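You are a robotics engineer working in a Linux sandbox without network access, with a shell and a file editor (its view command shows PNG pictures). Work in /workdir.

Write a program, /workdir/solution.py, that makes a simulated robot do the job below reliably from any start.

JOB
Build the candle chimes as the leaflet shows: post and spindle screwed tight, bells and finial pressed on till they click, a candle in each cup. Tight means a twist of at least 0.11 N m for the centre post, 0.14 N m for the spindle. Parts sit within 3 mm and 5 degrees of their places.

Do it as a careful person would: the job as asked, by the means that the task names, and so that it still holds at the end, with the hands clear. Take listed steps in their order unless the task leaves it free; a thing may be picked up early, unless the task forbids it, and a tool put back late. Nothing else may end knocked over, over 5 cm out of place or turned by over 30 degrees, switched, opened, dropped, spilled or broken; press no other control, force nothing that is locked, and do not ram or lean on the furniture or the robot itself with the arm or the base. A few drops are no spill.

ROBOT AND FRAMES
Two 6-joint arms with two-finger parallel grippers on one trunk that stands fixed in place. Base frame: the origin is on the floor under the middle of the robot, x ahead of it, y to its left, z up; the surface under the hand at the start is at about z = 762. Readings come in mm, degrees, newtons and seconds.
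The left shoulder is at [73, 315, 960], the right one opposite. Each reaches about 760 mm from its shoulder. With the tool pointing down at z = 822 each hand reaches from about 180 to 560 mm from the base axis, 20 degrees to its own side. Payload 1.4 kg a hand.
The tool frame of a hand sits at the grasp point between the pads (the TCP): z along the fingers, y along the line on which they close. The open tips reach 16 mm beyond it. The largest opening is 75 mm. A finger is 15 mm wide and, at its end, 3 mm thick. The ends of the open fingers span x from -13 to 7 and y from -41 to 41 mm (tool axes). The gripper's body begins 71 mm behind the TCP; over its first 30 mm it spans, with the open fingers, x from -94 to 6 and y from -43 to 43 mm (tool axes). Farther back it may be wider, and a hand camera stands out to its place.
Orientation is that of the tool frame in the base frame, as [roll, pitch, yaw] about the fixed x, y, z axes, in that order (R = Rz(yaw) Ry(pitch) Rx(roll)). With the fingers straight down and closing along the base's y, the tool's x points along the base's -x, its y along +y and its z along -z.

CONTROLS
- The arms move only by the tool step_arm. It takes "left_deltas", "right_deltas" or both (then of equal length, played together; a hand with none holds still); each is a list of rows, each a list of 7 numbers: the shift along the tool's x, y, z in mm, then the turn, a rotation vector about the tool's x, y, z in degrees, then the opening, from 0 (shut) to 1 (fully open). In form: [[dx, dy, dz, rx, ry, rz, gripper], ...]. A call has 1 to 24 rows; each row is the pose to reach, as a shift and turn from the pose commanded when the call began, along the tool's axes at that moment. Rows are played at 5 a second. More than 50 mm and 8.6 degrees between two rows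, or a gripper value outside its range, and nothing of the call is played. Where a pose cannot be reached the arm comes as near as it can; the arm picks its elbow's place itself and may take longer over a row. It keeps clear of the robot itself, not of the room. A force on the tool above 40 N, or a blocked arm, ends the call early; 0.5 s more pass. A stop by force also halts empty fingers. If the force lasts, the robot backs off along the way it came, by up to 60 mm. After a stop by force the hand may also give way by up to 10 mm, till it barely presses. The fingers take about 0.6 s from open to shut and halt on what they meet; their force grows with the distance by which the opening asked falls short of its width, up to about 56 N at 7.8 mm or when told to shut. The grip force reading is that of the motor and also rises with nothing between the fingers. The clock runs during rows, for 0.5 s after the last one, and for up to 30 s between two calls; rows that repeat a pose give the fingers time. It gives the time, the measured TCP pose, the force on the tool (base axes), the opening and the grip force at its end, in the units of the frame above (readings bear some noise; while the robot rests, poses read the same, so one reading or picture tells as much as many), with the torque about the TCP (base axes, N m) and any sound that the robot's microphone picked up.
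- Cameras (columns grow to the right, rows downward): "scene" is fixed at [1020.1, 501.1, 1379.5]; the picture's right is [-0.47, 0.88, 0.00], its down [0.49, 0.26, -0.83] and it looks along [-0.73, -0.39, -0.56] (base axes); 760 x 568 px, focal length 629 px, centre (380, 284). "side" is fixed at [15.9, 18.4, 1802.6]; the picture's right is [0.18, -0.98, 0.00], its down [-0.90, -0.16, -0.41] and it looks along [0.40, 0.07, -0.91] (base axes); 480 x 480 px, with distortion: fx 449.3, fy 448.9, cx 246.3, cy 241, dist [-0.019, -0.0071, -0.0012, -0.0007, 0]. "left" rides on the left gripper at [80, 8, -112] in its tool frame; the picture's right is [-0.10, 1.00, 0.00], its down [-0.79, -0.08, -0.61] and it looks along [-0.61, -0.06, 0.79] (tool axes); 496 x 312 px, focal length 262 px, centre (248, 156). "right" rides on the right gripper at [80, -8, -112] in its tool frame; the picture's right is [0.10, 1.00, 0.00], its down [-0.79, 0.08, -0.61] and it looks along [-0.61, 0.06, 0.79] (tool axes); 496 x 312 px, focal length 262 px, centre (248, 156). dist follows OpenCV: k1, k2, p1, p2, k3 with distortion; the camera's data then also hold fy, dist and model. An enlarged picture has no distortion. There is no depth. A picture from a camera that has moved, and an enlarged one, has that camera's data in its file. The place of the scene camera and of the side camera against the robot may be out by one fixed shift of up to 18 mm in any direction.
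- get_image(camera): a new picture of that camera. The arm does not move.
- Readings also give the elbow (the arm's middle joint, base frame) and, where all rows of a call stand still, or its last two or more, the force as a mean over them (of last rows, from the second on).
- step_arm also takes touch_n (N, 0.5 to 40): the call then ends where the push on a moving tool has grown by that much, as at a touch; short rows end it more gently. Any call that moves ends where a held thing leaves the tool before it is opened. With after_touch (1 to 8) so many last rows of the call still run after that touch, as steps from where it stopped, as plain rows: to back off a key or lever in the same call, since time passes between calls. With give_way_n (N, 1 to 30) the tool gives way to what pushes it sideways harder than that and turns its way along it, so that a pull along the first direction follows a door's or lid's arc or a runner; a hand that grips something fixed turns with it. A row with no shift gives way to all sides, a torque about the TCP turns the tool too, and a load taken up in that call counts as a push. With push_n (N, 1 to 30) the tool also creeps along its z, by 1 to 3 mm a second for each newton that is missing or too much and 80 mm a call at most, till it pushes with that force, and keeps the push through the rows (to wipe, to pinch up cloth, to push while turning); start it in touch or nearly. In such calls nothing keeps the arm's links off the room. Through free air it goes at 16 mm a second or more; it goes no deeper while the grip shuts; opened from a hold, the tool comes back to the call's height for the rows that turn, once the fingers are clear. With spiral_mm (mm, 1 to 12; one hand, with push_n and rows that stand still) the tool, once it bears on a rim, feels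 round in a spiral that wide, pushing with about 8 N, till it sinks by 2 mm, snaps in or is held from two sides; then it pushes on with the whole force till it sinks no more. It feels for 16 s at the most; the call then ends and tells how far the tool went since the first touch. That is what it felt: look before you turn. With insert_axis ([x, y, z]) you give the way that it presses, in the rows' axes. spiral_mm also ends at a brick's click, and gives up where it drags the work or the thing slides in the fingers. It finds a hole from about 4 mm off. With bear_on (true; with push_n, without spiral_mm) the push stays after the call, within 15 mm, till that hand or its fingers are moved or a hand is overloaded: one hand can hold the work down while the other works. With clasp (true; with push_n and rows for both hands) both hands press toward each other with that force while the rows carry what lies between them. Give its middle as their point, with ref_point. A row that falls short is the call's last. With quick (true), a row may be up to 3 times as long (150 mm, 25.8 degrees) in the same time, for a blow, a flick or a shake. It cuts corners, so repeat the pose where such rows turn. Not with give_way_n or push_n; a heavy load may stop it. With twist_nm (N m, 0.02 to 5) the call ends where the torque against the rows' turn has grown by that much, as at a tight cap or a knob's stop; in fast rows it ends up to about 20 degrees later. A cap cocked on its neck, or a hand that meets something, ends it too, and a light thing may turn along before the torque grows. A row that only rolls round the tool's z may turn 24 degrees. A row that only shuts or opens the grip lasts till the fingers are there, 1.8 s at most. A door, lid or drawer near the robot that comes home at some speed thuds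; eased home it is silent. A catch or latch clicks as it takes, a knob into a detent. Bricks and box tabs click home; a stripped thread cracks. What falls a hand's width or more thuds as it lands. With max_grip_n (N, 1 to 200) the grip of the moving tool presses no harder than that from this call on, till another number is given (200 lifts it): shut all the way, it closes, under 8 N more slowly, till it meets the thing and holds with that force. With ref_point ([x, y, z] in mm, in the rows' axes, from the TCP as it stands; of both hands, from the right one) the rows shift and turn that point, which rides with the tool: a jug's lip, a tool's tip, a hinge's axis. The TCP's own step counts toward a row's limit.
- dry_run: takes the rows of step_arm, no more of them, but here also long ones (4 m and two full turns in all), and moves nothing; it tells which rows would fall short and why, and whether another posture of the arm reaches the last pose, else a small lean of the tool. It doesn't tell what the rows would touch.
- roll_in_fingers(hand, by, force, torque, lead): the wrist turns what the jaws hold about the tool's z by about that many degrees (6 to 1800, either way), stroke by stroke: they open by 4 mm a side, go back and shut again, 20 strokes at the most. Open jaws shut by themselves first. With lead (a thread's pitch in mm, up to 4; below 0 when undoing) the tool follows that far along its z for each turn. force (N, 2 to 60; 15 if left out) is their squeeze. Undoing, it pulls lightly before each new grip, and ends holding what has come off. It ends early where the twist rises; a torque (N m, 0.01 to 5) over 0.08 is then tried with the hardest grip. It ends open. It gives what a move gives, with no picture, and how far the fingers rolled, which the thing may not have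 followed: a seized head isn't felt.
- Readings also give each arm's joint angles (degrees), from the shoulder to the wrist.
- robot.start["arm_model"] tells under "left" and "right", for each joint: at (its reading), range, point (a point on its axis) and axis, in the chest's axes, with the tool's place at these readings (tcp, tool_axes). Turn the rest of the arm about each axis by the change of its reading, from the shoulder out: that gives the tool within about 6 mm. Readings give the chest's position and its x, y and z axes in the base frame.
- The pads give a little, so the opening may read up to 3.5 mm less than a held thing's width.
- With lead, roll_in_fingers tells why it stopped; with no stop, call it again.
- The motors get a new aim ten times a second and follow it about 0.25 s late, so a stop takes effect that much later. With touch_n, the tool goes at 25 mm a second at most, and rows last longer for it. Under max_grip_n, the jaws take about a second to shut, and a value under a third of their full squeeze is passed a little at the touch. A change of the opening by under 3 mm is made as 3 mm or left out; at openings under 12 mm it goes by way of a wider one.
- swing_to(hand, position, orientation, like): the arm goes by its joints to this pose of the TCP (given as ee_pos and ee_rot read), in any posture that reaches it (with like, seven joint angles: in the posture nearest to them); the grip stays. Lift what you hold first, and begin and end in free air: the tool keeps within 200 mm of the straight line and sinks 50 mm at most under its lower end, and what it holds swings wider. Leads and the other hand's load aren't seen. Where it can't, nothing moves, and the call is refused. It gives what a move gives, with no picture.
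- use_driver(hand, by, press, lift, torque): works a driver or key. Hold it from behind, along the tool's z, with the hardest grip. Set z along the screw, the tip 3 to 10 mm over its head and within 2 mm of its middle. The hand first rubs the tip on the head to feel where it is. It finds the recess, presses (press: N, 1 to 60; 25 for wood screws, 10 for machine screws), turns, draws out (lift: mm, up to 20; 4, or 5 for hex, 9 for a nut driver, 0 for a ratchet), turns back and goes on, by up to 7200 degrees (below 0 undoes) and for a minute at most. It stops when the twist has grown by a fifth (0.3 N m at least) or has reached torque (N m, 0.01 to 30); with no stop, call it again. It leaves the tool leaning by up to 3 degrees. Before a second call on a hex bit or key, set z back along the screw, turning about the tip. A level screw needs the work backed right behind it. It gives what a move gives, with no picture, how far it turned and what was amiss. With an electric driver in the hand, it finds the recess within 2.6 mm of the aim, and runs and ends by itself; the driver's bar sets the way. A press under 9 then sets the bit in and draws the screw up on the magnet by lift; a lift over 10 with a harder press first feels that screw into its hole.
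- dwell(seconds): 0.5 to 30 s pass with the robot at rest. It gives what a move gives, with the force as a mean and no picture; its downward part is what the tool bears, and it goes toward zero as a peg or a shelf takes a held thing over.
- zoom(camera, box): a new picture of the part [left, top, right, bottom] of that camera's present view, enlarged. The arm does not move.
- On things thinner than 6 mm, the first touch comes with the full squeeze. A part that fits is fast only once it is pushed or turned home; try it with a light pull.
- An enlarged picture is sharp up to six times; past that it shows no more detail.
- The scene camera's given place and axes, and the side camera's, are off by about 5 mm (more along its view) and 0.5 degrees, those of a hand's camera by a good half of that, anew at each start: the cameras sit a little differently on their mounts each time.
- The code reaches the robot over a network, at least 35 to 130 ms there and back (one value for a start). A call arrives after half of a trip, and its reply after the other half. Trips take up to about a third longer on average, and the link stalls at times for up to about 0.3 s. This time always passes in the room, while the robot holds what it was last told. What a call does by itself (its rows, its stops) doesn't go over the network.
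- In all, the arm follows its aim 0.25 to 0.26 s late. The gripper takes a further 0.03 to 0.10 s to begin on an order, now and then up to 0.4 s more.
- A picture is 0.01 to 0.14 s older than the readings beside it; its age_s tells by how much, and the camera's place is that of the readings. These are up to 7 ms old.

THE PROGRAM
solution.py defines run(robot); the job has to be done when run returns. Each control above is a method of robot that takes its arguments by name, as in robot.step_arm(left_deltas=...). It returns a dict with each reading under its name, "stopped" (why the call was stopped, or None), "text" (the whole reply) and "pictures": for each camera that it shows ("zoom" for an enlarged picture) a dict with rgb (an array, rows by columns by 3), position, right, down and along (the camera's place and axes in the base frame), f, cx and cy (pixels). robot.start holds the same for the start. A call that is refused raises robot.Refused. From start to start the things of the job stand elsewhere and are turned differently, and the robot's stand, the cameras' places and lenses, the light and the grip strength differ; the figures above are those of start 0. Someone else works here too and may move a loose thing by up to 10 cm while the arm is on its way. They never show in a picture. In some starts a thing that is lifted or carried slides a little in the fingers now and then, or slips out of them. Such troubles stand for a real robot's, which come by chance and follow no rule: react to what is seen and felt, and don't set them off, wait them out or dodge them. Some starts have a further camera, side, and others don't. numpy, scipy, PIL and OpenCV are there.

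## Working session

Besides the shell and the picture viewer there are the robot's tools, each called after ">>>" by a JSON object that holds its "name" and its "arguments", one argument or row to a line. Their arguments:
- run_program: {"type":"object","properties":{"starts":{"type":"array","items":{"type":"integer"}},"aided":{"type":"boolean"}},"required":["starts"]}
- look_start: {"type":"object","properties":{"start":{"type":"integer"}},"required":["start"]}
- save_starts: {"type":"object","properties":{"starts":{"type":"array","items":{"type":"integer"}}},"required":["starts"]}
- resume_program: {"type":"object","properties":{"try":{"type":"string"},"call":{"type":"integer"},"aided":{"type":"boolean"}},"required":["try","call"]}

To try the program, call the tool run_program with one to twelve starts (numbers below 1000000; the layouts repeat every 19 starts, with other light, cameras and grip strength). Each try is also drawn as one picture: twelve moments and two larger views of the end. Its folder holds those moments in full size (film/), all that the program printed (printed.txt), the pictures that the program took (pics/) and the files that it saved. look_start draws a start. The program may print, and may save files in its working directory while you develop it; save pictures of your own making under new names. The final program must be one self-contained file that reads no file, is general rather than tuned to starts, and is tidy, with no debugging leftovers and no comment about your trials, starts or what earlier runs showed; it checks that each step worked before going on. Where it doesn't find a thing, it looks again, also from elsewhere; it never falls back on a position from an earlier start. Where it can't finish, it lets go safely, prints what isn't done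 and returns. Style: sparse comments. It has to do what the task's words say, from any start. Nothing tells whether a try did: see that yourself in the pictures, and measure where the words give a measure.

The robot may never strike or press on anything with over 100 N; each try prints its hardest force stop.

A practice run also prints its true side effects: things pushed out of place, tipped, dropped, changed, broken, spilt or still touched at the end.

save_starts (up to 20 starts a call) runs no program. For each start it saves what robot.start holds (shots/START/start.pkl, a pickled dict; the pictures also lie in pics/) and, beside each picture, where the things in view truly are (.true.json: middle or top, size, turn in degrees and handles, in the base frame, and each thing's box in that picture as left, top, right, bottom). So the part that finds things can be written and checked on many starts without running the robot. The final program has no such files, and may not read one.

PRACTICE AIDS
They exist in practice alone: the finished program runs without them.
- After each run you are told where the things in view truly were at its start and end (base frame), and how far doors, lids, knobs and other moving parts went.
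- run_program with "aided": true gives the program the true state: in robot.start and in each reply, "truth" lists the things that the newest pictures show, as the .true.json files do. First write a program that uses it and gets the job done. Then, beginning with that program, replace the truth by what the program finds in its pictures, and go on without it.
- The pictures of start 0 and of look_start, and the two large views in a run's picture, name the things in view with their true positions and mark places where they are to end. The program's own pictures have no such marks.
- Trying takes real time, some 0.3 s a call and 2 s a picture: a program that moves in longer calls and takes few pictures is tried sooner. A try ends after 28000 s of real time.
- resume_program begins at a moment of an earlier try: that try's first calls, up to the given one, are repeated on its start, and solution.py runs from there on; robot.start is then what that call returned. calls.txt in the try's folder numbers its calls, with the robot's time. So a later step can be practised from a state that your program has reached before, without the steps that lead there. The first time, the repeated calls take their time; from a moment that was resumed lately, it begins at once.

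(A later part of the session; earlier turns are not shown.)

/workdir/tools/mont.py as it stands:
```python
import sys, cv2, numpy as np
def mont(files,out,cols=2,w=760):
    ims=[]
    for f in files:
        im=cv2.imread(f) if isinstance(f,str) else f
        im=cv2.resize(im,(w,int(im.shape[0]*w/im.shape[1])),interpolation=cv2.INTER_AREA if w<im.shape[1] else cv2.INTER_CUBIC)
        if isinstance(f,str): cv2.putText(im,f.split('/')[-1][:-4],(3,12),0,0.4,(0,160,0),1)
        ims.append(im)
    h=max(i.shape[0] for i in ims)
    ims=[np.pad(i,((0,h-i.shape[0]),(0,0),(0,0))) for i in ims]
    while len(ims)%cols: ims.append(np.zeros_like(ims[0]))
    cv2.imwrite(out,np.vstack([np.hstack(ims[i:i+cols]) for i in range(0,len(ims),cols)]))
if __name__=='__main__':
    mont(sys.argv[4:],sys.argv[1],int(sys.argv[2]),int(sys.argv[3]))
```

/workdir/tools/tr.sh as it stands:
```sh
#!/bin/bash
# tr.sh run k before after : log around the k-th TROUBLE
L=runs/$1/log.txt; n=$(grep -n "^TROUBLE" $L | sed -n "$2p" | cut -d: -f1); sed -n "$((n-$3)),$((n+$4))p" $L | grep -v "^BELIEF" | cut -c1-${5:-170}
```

```bash
cd /workdir && tools/tr.sh 029_start46 1 22 3 200; tools/tr.sh 029_start46 2 14 1 200;  tools/tr.sh 029_start38 1 14 1 200; grep -E "^BELIEF" runs/029_start46/log.txt | sed -E 's/.*(base [^;]*;).*( arm [^;]*;).*/\1\2/' | tr '\n' ' '
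```

```text
  #479 t621 L1 2.7mm 0.1d g0 > 411.5 94.6 935.7 F-0,-1,1 M0.07 op16.3 sq22   
  #480 t622 L2 2.5mm 0.1d g0 > 411.0 94.1 934.2 F0,-1,-0 M0.03 op16.3 sq22   
  #481 t623 L2 3.3mm 0.1d g0 > 410.7 92.8 930.7 F1,-1,1 M-0.04 op16.3 sq22   
  #482 t624 L2 3.3mm 0.1d g0 > 411.1 93.5 928.3 F1,0,-1 M-0.02 op16.3 sq22   
  #483 t625 L2 3.3mm 0.1d g0 > 411.2 93.8 925.3 F0,-1,-0 M-0.02 op16.3 sq22   
  #484 t626 L2 3.6mm 0.1d g0 > 410.9 93.5 922.3 F0,-2,1 M0.02 op16.3 sq21   
  #485 t627 L2 3.2mm 0.1d g0 > 411.5 93.4 918.3 F0,-1,2 M-0.01 op16.3 sq22   
  #486 t628 L2 2.7mm 0.1d g0 > 411.1 92.7 918.7 F3,-3,4 M0.03 op16.2 sq21   
  #487 t629 L3 2.9mm 0.2d g0 > 411.3 93.0 918.2 F0,1,4 M0.03 op16.2 sq21   
 sunk -0.7,0.3,-0.1 tilt 0.5 yaw 0 
   @488 left: fing 67/0.0 fing 87/0.0 arm 30/0.0 arm 80/0.7 post 69/0.9 post 72/1.3 
   @489 scene: arm 83/0.5 post 67/0.0 post 78/0.2 
  #490 t631 L2 1.3mm 4.7d g0 > 412.9 93.6 917.9 F-2,1,3 M0.03 op16.2 sq21   
  #491 t632 L3 1.7mm 0.3d g0 > 413.1 93.5 917.9 F-2,-1,5 M0.08 op16.2 sq21   
 sunk -1.4,-0.8,-0.3 tilt 0.7 yaw -0 
-- release left post 
  #492 t633 L1 4.7mm 0.9d g0 > 412.6 93.2 918.4 F-0,0,1 M0.02 op16.2 sq21   
  #493 t634 L3 0.0mm 0.0d g34 > 412.6 93.3 917.7 F0,0,1 M0.04 op34.2 sq0   
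  #494 t636 L6 48.4mm 0.3d g34 > 412.1 93.9 957.5 F1,-0,-1 M-0.03 op34.2 sq0   
   @495 left: fing 91/0.0 fing 96/0.0 arm 64/1.3 arm 64/1.5 post 79/0.5 base 86/0.3 cand 4/0.8 cand 7/0.2 whee 79/0.7 
   @496 scene: arm 89/0.1 post 78/0.1 
 VERIFIED arm 0.5,0.0,0.3 tilt 0.3 yaw 169 
TROUBLE Trouble('the arm lies askew') t636 #496 place_arm:1968 <perform:2170 <build:2195 
  #497 t638 L3 5.8mm 0.5d g34 > 411.1 94.3 954.4 F1,-1,0 M0.01 op34.2 sq0   
  #498 t639 L2 0.0mm 0.0d g36 > 411.1 94.3 954.4 F2,-0,0 M-0.01 op34.2 sq0   
  #499 t641 L4 27.2mm 0.1d g36 > 410.7 94.5 981.7 F0,-0,-1 M0.03 op34.2 sq0   
  #538 t676 L3 3.6mm 0.1d g0 > 413.5 93.2 920.2 F1,-0,5 M0.03 op16.5 sq22   
 sunk -0.7,-0.5,-0.5 tilt 0.2 yaw -0 
   @539 left: fing 69/0.0 fing 64/0.0 arm 52/0.0 arm 57/0.4 post 80/1.2 
   @540 scene: arm 78/0.8 post 70/0.0 post 76/0.1 
  #541 t678 L2 1.9mm 0.5d g0 > 412.9 92.2 920.9 F2,-1,4 M0.00 op16.5 sq22   
  #542 t680 L3 2.3mm 0.1d g0 > 412.9 92.7 920.8 F1,-1,4 M0.01 op16.3 sq22   
 sunk -0.8,0.3,0.2 tilt 0.7 yaw -0 
-- release left post 
  #543 t680 L1 5.0mm 0.7d g0 > 413.2 92.5 921.2 F4,-3,4 M0.13 op16.3 sq20   
  #544 t682 L3 0.0mm 0.0d g34 > 412.5 91.8 920.2 F-1,1,0 M0.02 op34.2 sq0   
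  #545 t684 L6 45.8mm 0.2d g34 > 412.3 91.7 959.9 F2,-1,-0 M-0.02 op34.2 sq0   
   @546 left: fing 92/0.0 fing 93/0.0 arm 66/1.5 arm 66/1.6 post 81/0.9 base 72/0.1 cand 19/0.6 cand 11/0.8 cand 30/0.3 whee 78/3.0 
   @547 scene: arm 88/0.0 post 72/0.0 
 VERIFIED arm 0.2,-0.4,0.4 tilt 0.3 yaw 168 
TROUBLE Trouble('the arm lies askew') t684 #547 place_arm:1968 <perform:2170 <build:2195 
  #548 t686 L3 3.7mm 0.7d g34 > 412.8 92.4 957.8 F1,0,1 M0.00 op34.2 sq0   
  #458 t596 L2 3.1mm 0.1d g0 > 391.6 84.1 920.5 F2,-2,4 M-0.02 op16.4 sq21   
 sunk -0.2,-1.0,-0.0 tilt 0.3 yaw -0 
   @459 left: fing 56/0.0 fing 76/0.0 arm 65/0.0 arm 77/0.8 post 74/0.2 
   @460 scene: arm 86/0.3 post 65/0.0 post 69/0.4 
  #461 t598 L2 1.5mm 1.1d g0 > 392.5 84.8 919.6 F-1,0,3 M0.02 op16.1 sq20   
  #462 t599 L2 1.4mm 0.1d g0 > 392.3 84.6 919.7 F-1,1,3 M0.03 op16.1 sq21   
 sunk 0.2,-0.3,-0.5 tilt 0.4 yaw -0 
-- release left post 
  #463 t600 L1 4.6mm 0.5d g0 > 392.1 84.0 919.8 F-1,0,0 M0.04 op16.1 sq20   
  #464 t601 L3 0.0mm 0.0d g34 > 390.9 84.6 916.5 F-1,0,-0 M0.02 op34.3 sq0   
  #465 t603 L6 42.8mm 0.8d g34 > 391.7 85.3 958.6 F1,-1,0 M0.03 op34.3 sq0   
   @466 left: fing 80/0.0 fing 93/0.0 arm 70/1.0 arm 72/1.0 post 81/0.9 base 93/0.2 cand 88/0.2 cand 70/0.1 cand 88/0.0 whee 70/0.4 
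   @467 scene: arm 88/0.3 post 69/0.0 post 71/0.3 
 VERIFIED arm 0.2,-0.5,0.1 tilt 0.3 yaw 31 
TROUBLE Trouble('the arm lies askew') t603 #467 place_arm:1968 <perform:2170 <build:2195 
  #468 t605 L3 1.6mm 0.5d g34 > 390.2 83.3 958.5 F1,-1,0 M0.01 op34.3 sq0   
base 416,94,778 y55 t0; arm 294,-193,775 y67 t0; base 416,92,778 y54 t0; arm 292,-195,775 y67 t0; base 416,91,778 y54 t0; arm 292,-195,775 y67 t0; base 415,91,778 y54 t0; arm 292,-195,775 y67 t0; base 415,91,778 y54 t0; arm 291,-195,775 y67 t0; base 415,91,778 y54 t0; arm 291,-195,775 y67 t0; base 415,91,778 y49 t0; arm 416,91,912 y135 t0; base 415,91,778 y50 t0; arm 415,91,912 y136 t0; base 415,91,778 y50 t0; arm 415,91,912 y138 t0; base 415,91,778 y54 t0; arm 416,90,912 y141 t0; base 415,92,778 y53 t0; arm 416,91,912 y139 t0; base 415,91,778 y53 t0; arm 416,91,912 y139 t0; base 417,93,778 y54 t0; arm 418,92,912 y140 t0; base 417,93,778 y54 t0; arm 418,92,912 y140 t0; 
```

```bash
cd /workdir && grep -H -E "left the tool|thud|has slipped" runs/0{1[5-9],2*}_*/log.txt 2>/dev/null | cut -c1-200 | head -40; cat runs/029_start38/log.txt | grep -n -A14 "^TROUBLE Slipped" | cut -c1-200 | grep -v BELIEF
```

```text
runs/017_start12/log.txt:  #627 t998 R6 48.6mm 0.3d g0 > 467.9 -329.7 823.6 F-0,-1,-0 M-0.01 op0.0 sq0 row 6 (right): the held thing left the tool; the commanded pose is now the measured one  
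runs/017_start12/log.txt:TROUBLE Trouble('the spindle has slipped out') t998 #627 command:867 <play:891 <rise:1000 <lift:1586 <take:1606 <bring:1708 <start_thread:1763 <screw_on:1877 <persist:1925 
runs/017_start12/log.txt:  #652 t1029 R6 51.9mm 0.3d g0 > 490.9 -327.5 824.5 F4,1,-1 M-0.03 op0.0 sq31 row 6 (right): the held thing left the tool; the commanded pose is now the measured one  
runs/017_start12/log.txt:TROUBLE Trouble('the spindle has slipped out') t1029 #652 command:867 <play:891 <rise:1000 <lift:1586 <take:1606 <bring:1708 <start_thread:1763 <screw_on:1877 <persist:1925 
runs/017_start7/log.txt:  #59 t91 R6 47.7mm 0.5d g0 > 492.8 -191.8 887.0 F-0,-1,1 M-0.02 op14.8 sq22 row 6 (right): the held thing left the tool; the commanded pose is now the measured one  
runs/023_start11/log.txt:TROUBLE Slipped('the spindle has slipped') t324 #215 command:880 <play:904 <rise:1013 <lift:1672 <move:1720 <draw_out:1861 <place_candle:1866 <perform:2078 <build:2107 
runs/023_start18/log.txt:  #623 t795 R24 226.8mm 97.9d g0 > 247.1 -64.8 917.0 F0,-1,-1 M0.01 op0.0 sq28 row 3 (right): the held thing left the tool; the commanded pose is now the measured one  
runs/023_start18/log.txt:TROUBLE Slipped('the spindle has slipped') t795 #623 command:880 <play:904 <travel:1005 <bring:1834 <start_thread:1893 <screw_on:2007 <perform:2078 <build:2107 
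runs/023_start7/log.txt:  #505 t626 R10 207.8mm 20.5d g0 > 389.3 -47.6 956.6 F0,0,1 M-0.01 op0.0 sq42 row 8 (right): the held thing left the tool; the commanded pose is now the measured one {'heard': 
runs/023_start7/log.txt:TROUBLE Slipped('the arm has slipped') t626 #505 command:880 <play:904 <travel:1005 <bring:1834 <place:1854 <place_arm:1875 <perform:2078 <build:2107 
runs/028_start43/log.txt:  #530 t702 R12 121.5mm 71.9d g0 > 378.0 -124.0 821.2 F0,0,0 M0.01 op0.0 sq31 row 8 (right): the held thing left the tool; the commanded pose is now the measured one  
runs/028_start43/log.txt:TROUBLE Slipped('the spindle has slipped') t702 #530 command:886 <play:910 <travel:1011 <put_aside:1764 <move:1753 <take:1739 <bring:1860 <start_thread:1966 <screw_on:2080 <pe
runs/029_start38/log.txt:  #596 t725 R6 49.1mm 0.3d g0 > 274.8 -173.6 829.5 F0,1,0 M-0.02 op0.0 sq0 row 6 (right): the held thing left the tool; the commanded pose is now the measured one  
runs/029_start38/log.txt:TROUBLE Slipped('the spindle has slipped') t725 #596 command:887 <play:911 <rise:1020 <lift:1723 <take:1762 <bring:1879 <start_thread:1984 <screw_on:2099 <perform:2170 <build:
runs/029_start41/log.txt:TROUBLE Slipped('the post has slipped') t106 #64 command:887 <play:911 <rise:1020 <lift:1723 <take:1762 <bring:1879 <start_thread:1984 <screw_on:2099 <perform:2170 <build:2195
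731:TROUBLE Slipped('the spindle has slipped') t725 #596 command:887 <play:911 <rise:1020 <lift:1723 <take:1762 <bring:1879 <start_thread:1984 <screw_on:2099 <perform:2170 <build:2195 
732-  #597 t726 L3 4.5mm 0.6d g34 > 255.4 469.1 983.2 F-2,-1,-1 M0.02 op33.9 sq0   
733-  #598 t727 L2 0.0mm 0.0d g36 > 255.3 469.2 983.2 F-1,0,-0 M-0.01 op36.8 sq0   
734-  #599 t728 R3 0.2mm 0.1d g0 > 274.7 -173.5 829.6 F0,0,0 M0.01 op0.0 sq0   
735-  #600 t729 R2 0.0mm 0.0d g36 > 274.7 -173.6 829.6 F-0,-1,-1 M0.02 op36.0 sq0   
736-  #601 t731 R4 30.5mm 0.2d g36 > 274.5 -173.1 857.2 F2,-0,-2 M-0.01 op36.0 sq0   
737-  #602 t732 R4 27.7mm 0.2d g36 > 274.7 -172.9 886.3 F-0,1,0 M0.00 op36.0 sq0   
738--- trace spindle 
739- chart scene @603 
740-   @603 scene: base 84/0.0 whee 84/0.0 post 81/0.0 arm 79/0.0 
741- guess spindle 0.62 at [ 253.6 -181.9  772.4] cpu1.0 
742-   @604 scene: spin 91/0.8 spin 26/5.4 
743- confirm spindle True [ 284.1 -206.5  773.2] 
745-STEP 6 spindle screwed tight 
```

```bash
cd /workdir && cat src/geom.py src/shape.py; ls runs | tr '\n' ' '
```

```text
import collections
import contextlib
import copy
import itertools
import re

import numpy as np
import cv2
from scipy.ndimage import maximum_filter1d
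from scipy.spatial import ConvexHull, cKDTree
from scipy.spatial.transform import Rotation

TABLE = 762.0
UP = np.array([0.0, 0.0, 1.0])


def unit(v):
    v = np.asarray(v, float)
    return v / max(np.linalg.norm(v), 1e-12)


def rot(vector):
    return cv2.Rodrigues(np.asarray(vector, float).reshape(3))[0]


def rotvec(R):
    return Rotation.from_matrix(R).as_rotvec()


def yaw_rot(degrees):
    return rot(UP * np.radians(degrees))


def skew(v):
    return np.array([[0, -v[2], v[1]], [v[2], 0, -v[0]], [-v[1], v[0], 0]])


def angle_about(axis, a, b):
    return np.arctan2(np.cross(a, b) @ axis, a @ b - (a @ axis) * (b @ axis))


def pose(p=(0, 0, 0), R=None):
    T = np.eye(4)
    T[:3, 3] = p
    if R is not None:
        T[:3, :3] = R
    return T


def inv(T):
    return pose(-T[:3, :3].T @ T[:3, 3], T[:3, :3].T)


def apply(T, points):
    return np.asarray(points, float) @ T[:3, :3].T + T[:3, 3]


def shifted(T, v):
    return pose(T[:3, 3] + v, T[:3, :3])


def wrap(a, period=360.0):
    return (a + period / 2) % period - period / 2


def heading(v):
    return float(np.degrees(np.arctan2(v[1], v[0])))


def level(degrees):
    return np.array([np.cos(np.radians(degrees)), np.sin(np.radians(degrees)), 0.0])


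def tool_rot(yaw, pitch=0.0):
    """Fingers down with the camera behind them, leaned by pitch toward the heading yaw."""
    return yaw_rot(yaw) @ rot([0, -np.radians(pitch), 0]) @ np.diag([-1.0, 1.0, -1.0])


def gap(A, B):
    """The distance (mm) and the angle (degrees) between two poses."""
    return np.linalg.norm(A[:3, 3] - B[:3, 3]), np.degrees(np.linalg.norm(rotvec(A[:3, :3].T @ B[:3, :3])))


def blend(A, B, t):
    return pose(A[:3, 3] + t * (B[:3, 3] - A[:3, 3]), rot(t * rotvec(B[:3, :3] @ A[:3, :3].T)) @ A[:3, :3])


def turned_about(T, point, vector):
    R = rot(vector)
    return pose(point - R @ point, R) @ T


def tilt(T):
    return float(np.degrees(np.arccos(np.clip(T[2, 2], -1, 1))))


def spun(T, yaws):
    return [T @ pose(R=yaw_rot(yaw)) for yaw in yaws]
BRASS, WAX, STEEL, DARK, WOOD, PAPER = range(6)


class Shape:
    """A rigid union of turned and flat-sided solids, with the edges that they show."""

    def __init__(self, grain=5.0):
        self.grain = grain
        self.cloud = np.zeros((0, 3))
        self.cones = np.zeros((0, 7))
        self.rings = np.zeros((0, 11))
        self.lines = np.zeros((0, 14))
        self.hulls = []
        self.corners = np.zeros((0, 3))

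    def turned(self, profile, stuff, at=(0.0, 0.0), drawn=True):
        """The profile (r, z) runs from the bottom outward and up; where it runs down it is a bore."""
        p = np.array(profile, float)
        d = np.diff(p, axis=0)
        normal = np.c_[d[:, 1], -d[:, 0]] / np.linalg.norm(d, axis=1)[:, None]
        for a, b in zip(p[:-1], p[1:]):
            if b[1] > a[1]:
                self.cones = np.vstack([self.cones, [*at, a[1], b[1], a[0], b[0], stuff + (0 if drawn else 0.25)]])
        for i in range(1, len(p) - 1 if drawn else 0):
            sharp = normal[i - 1] @ normal[i] < 0.86
            sunk = 7.0 if d[i - 1, 1] < 0 else 0.0
            self.rings = np.vstack([self.rings, [*at, p[i, 1], p[i, 0], *normal[i - 1], *normal[i], sharp, sunk, stuff]])
        for a, b in zip(p[:-1], p[1:]):
            for r, z in np.linspace(a, b, int(np.linalg.norm(b - a) / self.grain) + 2):
                around = np.linspace(0, 360, int(2 * np.pi * r / self.grain) + 3, endpoint=False)
                self.scatter([level(t) * r + [*at, z] for t in around])
        ring = np.array([level(a) for a in range(0, 360, 30)])
        self.corners = np.vstack([self.corners] + [ring * r + [*at, z] for r, z in p])
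        return self

    def convex(self, points, stuff, drawn=True):
        hull = ConvexHull(points)
        eq, pts = hull.equations, hull.points
        bounds = np.vstack([np.c_[np.eye(3), -pts.max(0)], np.c_[-np.eye(3), pts.min(0)]])
        self.hulls.append((np.unique(np.round(np.vstack([eq, bounds]), 4), axis=0), stuff))
        self.corners = np.vstack([self.corners, pts[hull.vertices]])
        for triangle in pts[hull.simplices]:
            n = int(np.ptp(triangle, axis=0).max() / self.grain * 1.3) + 1
            self.scatter(np.array([(i, j, n - i - j) for i in range(n + 1) for j in range(n + 1 - i)]) @ triangle / n)
        for i, others in enumerate(hull.neighbors if drawn else []):
            for j in others:
                bend = eq[i, :3] @ eq[j, :3]
                if j > i and bend < 0.9995:
                    a, b = np.intersect1d(hull.simplices[i], hull.simplices[j])
                    self.lines = np.vstack([self.lines, [*pts[a], *pts[b], *eq[i, :3], *eq[j, :3], bend < 0.6, stuff]])
        return self

    def scatter(self, points):
        cloud = np.vstack([self.cloud, points])
        self.cloud = cloud[np.unique(np.round(cloud / self.grain * 1.2), axis=0, return_index=True)[1]]

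    def distance(self, points):
        """A lower bound of the distance from the flat-sided solids to the nearest point."""
        low, high = self.corners.min(0), self.corners.max(0)
        points = points[np.all((points > low - 45) & (points < high + 45), axis=1)]
        if not len(points):
            return 45.0
        return min(45.0, *((points @ planes[:, :3].T + planes[:, 3]).max(1).min() for planes, _ in self.hulls))

    def box(self, low, high, stuff, drawn=True):
        return self.convex(list(itertools.product(*zip(low, high))), stuff, drawn)

    def edges(self, eye, step):
        """Rows of point, direction, outward normal (zero on a crease), depth to skip and stuff."""
        out = [np.zeros((0, 11))]
        if len(self.rings):
            count = np.clip(np.round(self.rings[:, 3] * 2 * np.pi / step), 6, 240).astype(int)
            g, t = spread(self.rings, count)
            radial = np.c_[np.cos(2 * np.pi * t), np.sin(2 * np.pi * t), 0 * t]
            p = g[:, :3] + radial * g[:, 3:4]
            n1, n2 = (radial * g[:, k:k + 1] + UP * g[:, k + 1:k + 2] for k in (4, 6))
            out.append(seen_edges(eye, p, np.cross(UP, radial), n1, n2, g[:, 8], g[:, 9], g[:, 10]))
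        if len(self.lines):
            length = np.linalg.norm(self.lines[:, 3:6] - self.lines[:, :3], axis=1)
            g, t = spread(self.lines, np.clip(np.round(length / step), 0, 60).astype(int))
            d = g[:, 3:6] - g[:, :3]
            out.append(seen_edges(eye, g[:, :3] + d * t[:, None], d, g[:, 6:9], g[:, 9:12], g[:, 12], 0 * t, g[:, 13]))
        c = self.cones[self.cones[:, 6] % 1 == 0]
        if len(c):
            slope = (c[:, 5] - c[:, 4]) / (c[:, 3] - c[:, 2])
            away = eye[:2] - c[:, :2]
            cos = (c[:, 4] + slope * (eye[2] - c[:, 2])) / np.maximum(np.hypot(*away.T), 1e-6)
            count = np.round(np.hypot(c[:, 3] - c[:, 2], c[:, 5] - c[:, 4]) / step).clip(1, 60).astype(int)
            for side in (1, -1):
                angle = np.arctan2(away[:, 1], away[:, 0]) + side * np.arccos(cos.clip(-1, 1))
                g, t = spread(np.c_[c, slope, angle], count * (np.abs(cos) < 1))
                radial = np.c_[np.cos(g[:, 8]), np.sin(g[:, 8]), 0 * t]
                d = radial * (g[:, 5:6] - g[:, 4:5]) + UP * (g[:, 3:4] - g[:, 2:3])
                p = g[:, :3] + radial * g[:, 4:5] + d * t[:, None]
                out.append(np.c_[p, d, radial - UP * g[:, 7:8], 0 * t, g[:, 6]])
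        return np.vstack(out)

    def hits(self, a, b, shrink=0.15):
        """Which kinds of stuff (as bits) each segment from a to b passes through."""
        bits = np.zeros(len(a), int)
        d = b - a
        middle = (self.corners.min(0) + self.corners.max(0)) / 2
        reach = np.linalg.norm(self.corners - middle, axis=1).max() + abs(shrink)
        t = (((middle - a) * d).sum(1) / (d * d).sum(1)).clip(0, 1)
        near = np.flatnonzero(np.linalg.norm(a + d * t[:, None] - middle, axis=1) < reach)
        if not len(near):
            return bits
        a, d = a[near], d[near]
        if len(self.cones):
            c = self.cones.T[:, None, :]
            x, y, z, dx, dy = a[:, :1] - c[0], a[:, 1:2] - c[1], a[:, 2:], d[:, :1], d[:, 1:2]
            dz = np.where(np.abs(d[:, 2:]) < 1e-6, 1e-6, d[:, 2:])
            t0, t1 = (c[2] + 0.02 - z) / dz, (c[3] - 0.02 - z) / dz
            t0, t1 = np.maximum(np.minimum(t0, t1), 0), np.minimum(np.maximum(t0, t1), 1)
            slope = (c[5] - c[4]) / (c[3] - c[2])
            r, dr = c[4] - shrink + slope * (z - c[2]), slope * dz
            qa, qb, qc = dx * dx + dy * dy - dr * dr, x * dx + y * dy - r * dr, x * x + y * y - r * r
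            inside = np.zeros(t0.shape, bool)
            for t in (t0, t1, np.clip(-qb / np.where(np.abs(qa) < 1e-9, 1e-9, qa), t0, t1)):
                inside |= (qa * t + 2 * qb) * t + qc < 0
            bits[near] |= np.bitwise_or.reduce((inside & (t1 > t0)) << c[6].astype(int), axis=1)
        for planes, stuff in self.hulls:
            gap, rate = a @ planes[:, :3].T + planes[:, 3] + shrink, d @ planes[:, :3].T
            t = -gap / np.where(np.abs(rate) < 1e-9, 1e-9, rate)
            enter = np.where(rate <= -1e-9, t, 0).max(1).clip(0, None)
            leave = np.where(rate > -1e-9, t, 1).min(1).clip(None, 1)
            bits[near] |= (leave > enter) << stuff
        return bits


def spread(rows, count):
    index = np.repeat(np.arange(len(rows)), count)
    return rows[index], (np.arange(len(index)) - (np.cumsum(count) - count)[index] + 0.5) / count[index]


def seen_edges(eye, p, d, n1, n2, sharp, sunk, stuff):
    f1, f2 = ((n * (eye - p)).sum(1) > 0 for n in (n1, n2))
    rim = f1 != f2
    return np.c_[p, d, (n1 + n2) * rim[:, None], sunk, stuff][rim | (f1 & f2 & (sharp > 0))]
002_start0 003_start10 003_start12 003_start17 003_start4 004_start0 004_start10 004_start13 004_start16 004_start2 004_start4 005_start10 006_start11 006_start2 007_start11 007_start2 008_start11 009_start11 010_start0 010_start12 010_start4 010_start7 011_start12 011_start14 011_start4 011_start7 012_start3 013_start12 013_start16 013_start4 013_start7 014_start19 014_start20 014_start21 014_start22 014_start23 014_start24 014_start25 014_start26 014_start27 014_start28 014_start29 014_start30 015_start0 015_start1 015_start5 015_start9 016_start0 016_start1 016_start5 016_start9 017_start1 017_start10 017_start11 017_start12 017_start2 017_start3 017_start4 017_start5 017_start6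 017_start7 017_start8 017_start9 018_start0 018_start3 019_start0 019_start3 020_start13 020_start14 020_start15 020_start16 020_start17 020_start18 021_start10 021_start2 022_start11 023_start10 023_start11 023_start13 023_start17 023_start18 023_start2 023_start3 023_start5 023_start7 023_start9 024_start17 025_start17 026_start2 027_start11 028_start33 028_start34 028_start35 028_start36 028_start39 028_start40 028_start43 028_start45 028_start48 028_start49 029_start38 029_start41 029_start42 029_start44 029_start46 029_start53 029_start59 029_start68 
```

```bash
cd /workdir && tools/tr.sh 029_start38 3 22 0 200; tools/tr.sh 028_start43 1 20 0 200; grep -n "^TROUBLE" runs/023_start18/log.txt | head -3 | cut -c1-100;  tools/tr.sh 023_start18 1 14 0 200
```

```text
 OPTION cpu0: 87 right [('lean 10 toward -48', array([ 277. , -174.3,  781.1])), ('lean 78 toward 42', array([389.5,  77.6, 926.9]))] 
-- grasp right spindle 
-- approach right spindle 
  #581 t708 R1 0.0mm 0.0d g45 > 248.5 -469.0 986.3 F0,-1,0 M-0.02 op45.1 sq0   
  #582 t711 R11 339.8mm 22.7d g45 > 272.0 -173.3 827.4 F0,-0,0 M0.03 op45.1 sq0   
-- check right spindle 
   @583 right: fing 80/0.0 fing 72/0.1 spin 74/3.6 
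   @584 scene: spin 86/0.1 
 chart right @585 
 guess spindle 0.77 at [ 273.1 -166.8  772.4] cpu0.3 
   @586 right: spin 74/3.2 spin 36/2.5 
 confirm spindle False  
   @587 scene: base 84/0.0 rack 90/0.0 whee 84/0.0 fini 65/0.0 bell 72/0.0 bell 84/0.0 
  #588 t715 R5 28.5mm 2.4d g45 touch_=18 > 273.6 -173.1 798.2 F0,-0,1 M-0.05 op45.1 sq0   
   @589 right: fing 77/0.0 fing 68/0.1 spin 79/0.9 
  #590 t717 R3 13.7mm 0.4d g45 touch_=18 > 274.5 -174.5 784.9 F0,-0,0 M-0.01 op45.1 sq0   
   @591 right: fing 73/0.0 fing 61/0.0 spin 82/0.4 
  #592 t718 R2 3.1mm 0.4d g45 > 275.7 -173.7 781.5 F-0,0,0 M0.00 op45.1 sq0   
  #593 t719 R2 0.6mm 0.1d g45 > 275.6 -173.9 781.4 F-1,-0,2 M-0.03 op45.1 sq0   
  #594 t720 R2 0.4mm 0.1d g45 > 275.6 -174.0 781.4 F0,1,1 M0.03 op45.1 sq0   
  #595 t722 R3 0.0mm 0.0d g0 max_gr=30 > 275.8 -174.0 781.0 F-0,0,-1 M-0.02 op21.3 sq26   
  #596 t725 R6 49.1mm 0.3d g0 > 274.8 -173.6 829.5 F0,1,0 M-0.02 op0.0 sq0 row 6 (right): the held thing left the tool; the commanded pose is now the measured one  
TROUBLE Slipped('the spindle has slipped') t725 #596 command:887 <play:911 <rise:1020 <lift:1723 <take:1762 <bring:1879 <start_thread:1984 <screw_on:2099 <perform:2170 <build:2195 
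  #487 t656 R6 41.9mm 0.5d g0 touch_=18 > 471.6 -95.1 784.9 F6,2,-2 M0.04 op19.8 sq27   
  #488 t657 R2 4.9mm 0.1d g0 > 471.3 -94.2 782.4 F-0,-1,-0 M-0.01 op19.8 sq26   
  #489 t658 R3 3.3mm 0.1d g0 > 472.0 -93.6 780.5 F5,0,-1 M0.00 op19.8 sq26   
  #490 t659 R3 2.3mm 0.2d g0 > 472.0 -93.9 780.1 F2,0,2 M0.04 op19.8 sq27   
 sunk 0.6,1.1,0.2 tilt 0.1 yaw -0 
-- release right 
  #491 t660 R1 4.1mm 0.2d g0 > 472.0 -94.4 780.3 F-2,-0,-0 M0.00 op19.8 sq27   
  #492 t662 R3 0.0mm 0.0d g37 > 472.4 -94.0 780.4 F-2,0,0 M0.04 op36.9 sq0   
  #493 t664 R6 51.3mm 0.2d g37 > 471.7 -93.6 825.0 F1,-0,-1 M0.02 op36.9 sq0   
-- check right spindle 
   @494 right: spin 94/2.2 
   @495 scene: spin 92/3.7 
 chart right @496 
 guess spindle 0.63 at [588.  268.3 772.4] cpu0.7 
   @497 scene: rack 89/0.1 whee 83/0.0 fini 72/0.0 bell 69/0.0 bell 76/0.0 
  #498 dry_run right hand would fall short: row 6 (row 6: joint 6 at its end (1 is at the shoulder); short by 12.0 mm and 164.0 degrees; another posture of the arm reaches the last pose) 
  #499 dry_run right hand would fall short: row 6 (row 6: joint 6 at its end (1 is at the shoulder); short by 12.0 mm and 164.0 degrees; another posture of the arm reaches the last pose) 
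  #500 dry_run right hand would fall short: row 6 (row 6: joint 6 at its end (1 is at the shoulder); short by 12.0 mm and 164.0 degrees; another posture of the arm reaches the last pose) 
  #503 dry_run right hand would fall short: row 6 (row 6: joint 6 at its end (1 is at the shoulder); short by 11.0 mm and 128.0 degrees; another posture of the arm reaches the last pose) 
 OPTION cpu0: None 
TROUBLE Trouble('no way to take the spindle') t664 #503 take:1742 <bring:1860 <start_thread:1966 <screw_on:2080 <perform:2151 <build:2176 
786:TROUBLE Slipped('the spindle has slipped') t795 #623 command:880 <play:904 <travel:1005 <bring:1
   @612 scene: rack 90/0.0 fini 82/0.0 bell 73/0.0 bell 79/0.0 
  #613 t782 R5 28.5mm 0.4d g45 touch_=18 > 271.7 -98.6 797.4 F0,-0,0 M0.01 op44.8 sq0   
   @614 right: fing 87/0.0 fing 73/0.0 spin 90/0.7 
  #615 t784 R3 14.0mm 0.4d g45 touch_=18 > 271.1 -99.7 783.6 F-0,-0,-0 M0.01 op44.8 sq0   
   @616 right: fing 82/0.0 fing 73/0.0 spin 86/0.5 
  #617 t785 R2 2.2mm 0.3d g45 > 270.0 -100.0 781.6 F-0,0,0 M0.01 op44.8 sq0   
  #618 t786 R2 0.9mm 0.2d g45 > 270.0 -99.7 781.2 F-1,0,1 M-0.01 op44.8 sq0   
  #619 t787 R2 0.9mm 0.2d g45 > 271.7 -100.4 781.2 F-2,1,1 M-0.05 op44.8 sq0   
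  #620 t790 R3 0.0mm 0.0d g0 max_gr=30 > 273.5 -99.1 780.7 F2,1,1 M0.00 op19.8 sq26   
  #621 t791 R6 47.4mm 0.1d g0 > 271.7 -99.7 823.1 F-0,-0,-1 M-0.01 op19.8 sq26   
   @622 right: fing 64/0.0 fing 50/0.0 spin 80/0.9 
 in hand -1.7,-0.0,-2.3 tilt 0.1 yaw 1 
 route right 4 cpu1.5 
  #623 t795 R24 226.8mm 97.9d g0 > 247.1 -64.8 917.0 F0,-1,-1 M0.01 op0.0 sq28 row 3 (right): the held thing left the tool; the commanded pose is now the measured one  
TROUBLE Slipped('the spindle has slipped') t795 #623 command:880 <play:904 <travel:1005 <bring:1834 <start_thread:1893 <screw_on:2007 <perform:2078 <build:2107 
```

```bash
cd /workdir && grep -n -A60 "^TROUBLE Slipped" runs/023_start7/log.txt | grep -v "^[0-9]*-  #" | cut -c1-220 | head -40; grep -E "STOPPED|DONE|END" runs/023_start7/log.txt runs/023_start18/log.txt runs/017_start7/log.txt runs/017_start12/log.txt | cut -c1-160; ls runs/023_start7/ | grep -E "^c0(5[01])" 
```

```text
639:TROUBLE Slipped('the arm has slipped') t626 #505 command:880 <play:904 <travel:1005 <bring:1834 <place:1854 <place_arm:1875 <perform:2078 <build:2107 
646--- trace arm 
647--- stays arm 
649-   @513 right: arm 8/5.4 arm 10/17.2 
650-   @514 scene: arm 14/1.2 arm 16/9.1 
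651- chart scene @515 
652-   @515 scene: base 80/0.0 whee 86/0.0 post 69/0.0 
653- guess arm 0.41 at [ 467.3 -349.6  762. ] cpu0.9 
654- chart side @516 
655-   @516 side: base 80/0.1 whee 78/0.4 
656- guess arm 0.38 at [198.7 571.1 762. ] cpu1.0 
658- chart right @518 
659-   @518 right: base 72/2.8 whee 84/2.5 post 70/0.2 
660- guess arm 0.47 at [461.4 -29.8 762. ] cpu0.4 
663- chart left @521 
664-   @521 left: base 85/2.5 whee 65/0.4 post 76/0.5 
665- guess arm 0.40 at [ 201.5 -108.8  762. ] cpu0.5 
668- chart right @524 
669-   @524 right: base 81/2.9 whee 85/0.6 
670- guess arm 0.43 at [460. -85. 762.] cpu0.6 
672- chart right @526 
673-   @526 right: base 63/3.7 post 84/0.2 
674- guess arm 0.49 at [445.5  19.5 762. ] cpu0.3 
677- chart left @529 
678-   @529 left: base 87/2.9 post 77/0.5 
679- guess arm 0.41 at [172.1 -93.7 762. ] cpu0.3 
681- chart left @531 
682-   @531 left: base 79/3.4 whee 70/0.2 post 79/0.3 
683- guess arm 0.52 at [442.8  17.2 762. ] cpu0.3 
684- confirm arm False  
687- chart right @534 
688-   @534 right: base 68/3.6 whee 80/0.7 post 83/0.3 
689- guess arm 0.46 at [447.   14.7 762. ] cpu0.5 
691- chart right @536 
692-   @536 right: base 72/0.5 whee 85/1.7 post 75/0.3 
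693- guess arm 0.45 at [450.5  -2.7 762. ] cpu0.4 
695- chart right @538 
696-   @538 right: whee 83/3.7 
697- guess arm 0.28 at [451.6 -84.4 762. ] cpu0.2 
runs/023_start7/log.txt:STOPPED Missing("it can't find the arm") Traceback (most recent call last):
runs/023_start7/log.txt:END t777 cpu100 
runs/023_start18/log.txt:DONE 
runs/023_start18/log.txt:END t1474 cpu144 
runs/017_start7/log.txt:STOPPED Trouble('no way to take the post') Traceback (most recent call last):
runs/017_start7/log.txt:END t1340 cpu210 
runs/017_start12/log.txt:DONE 
runs/017_start12/log.txt:END t1815 cpu166 
c0515_scene.jpg
c0516_side.jpg
c0518_right.jpg
```

```bash
cd /workdir && d=runs/023_start7; python3 tools/mont.py /tmp/m.png 2 760 $d/c0515_scene.jpg $d/c0516_side.jpg $d/c0518_right.jpg $d/c0521_left.jpg
```

```text
(no output)
```

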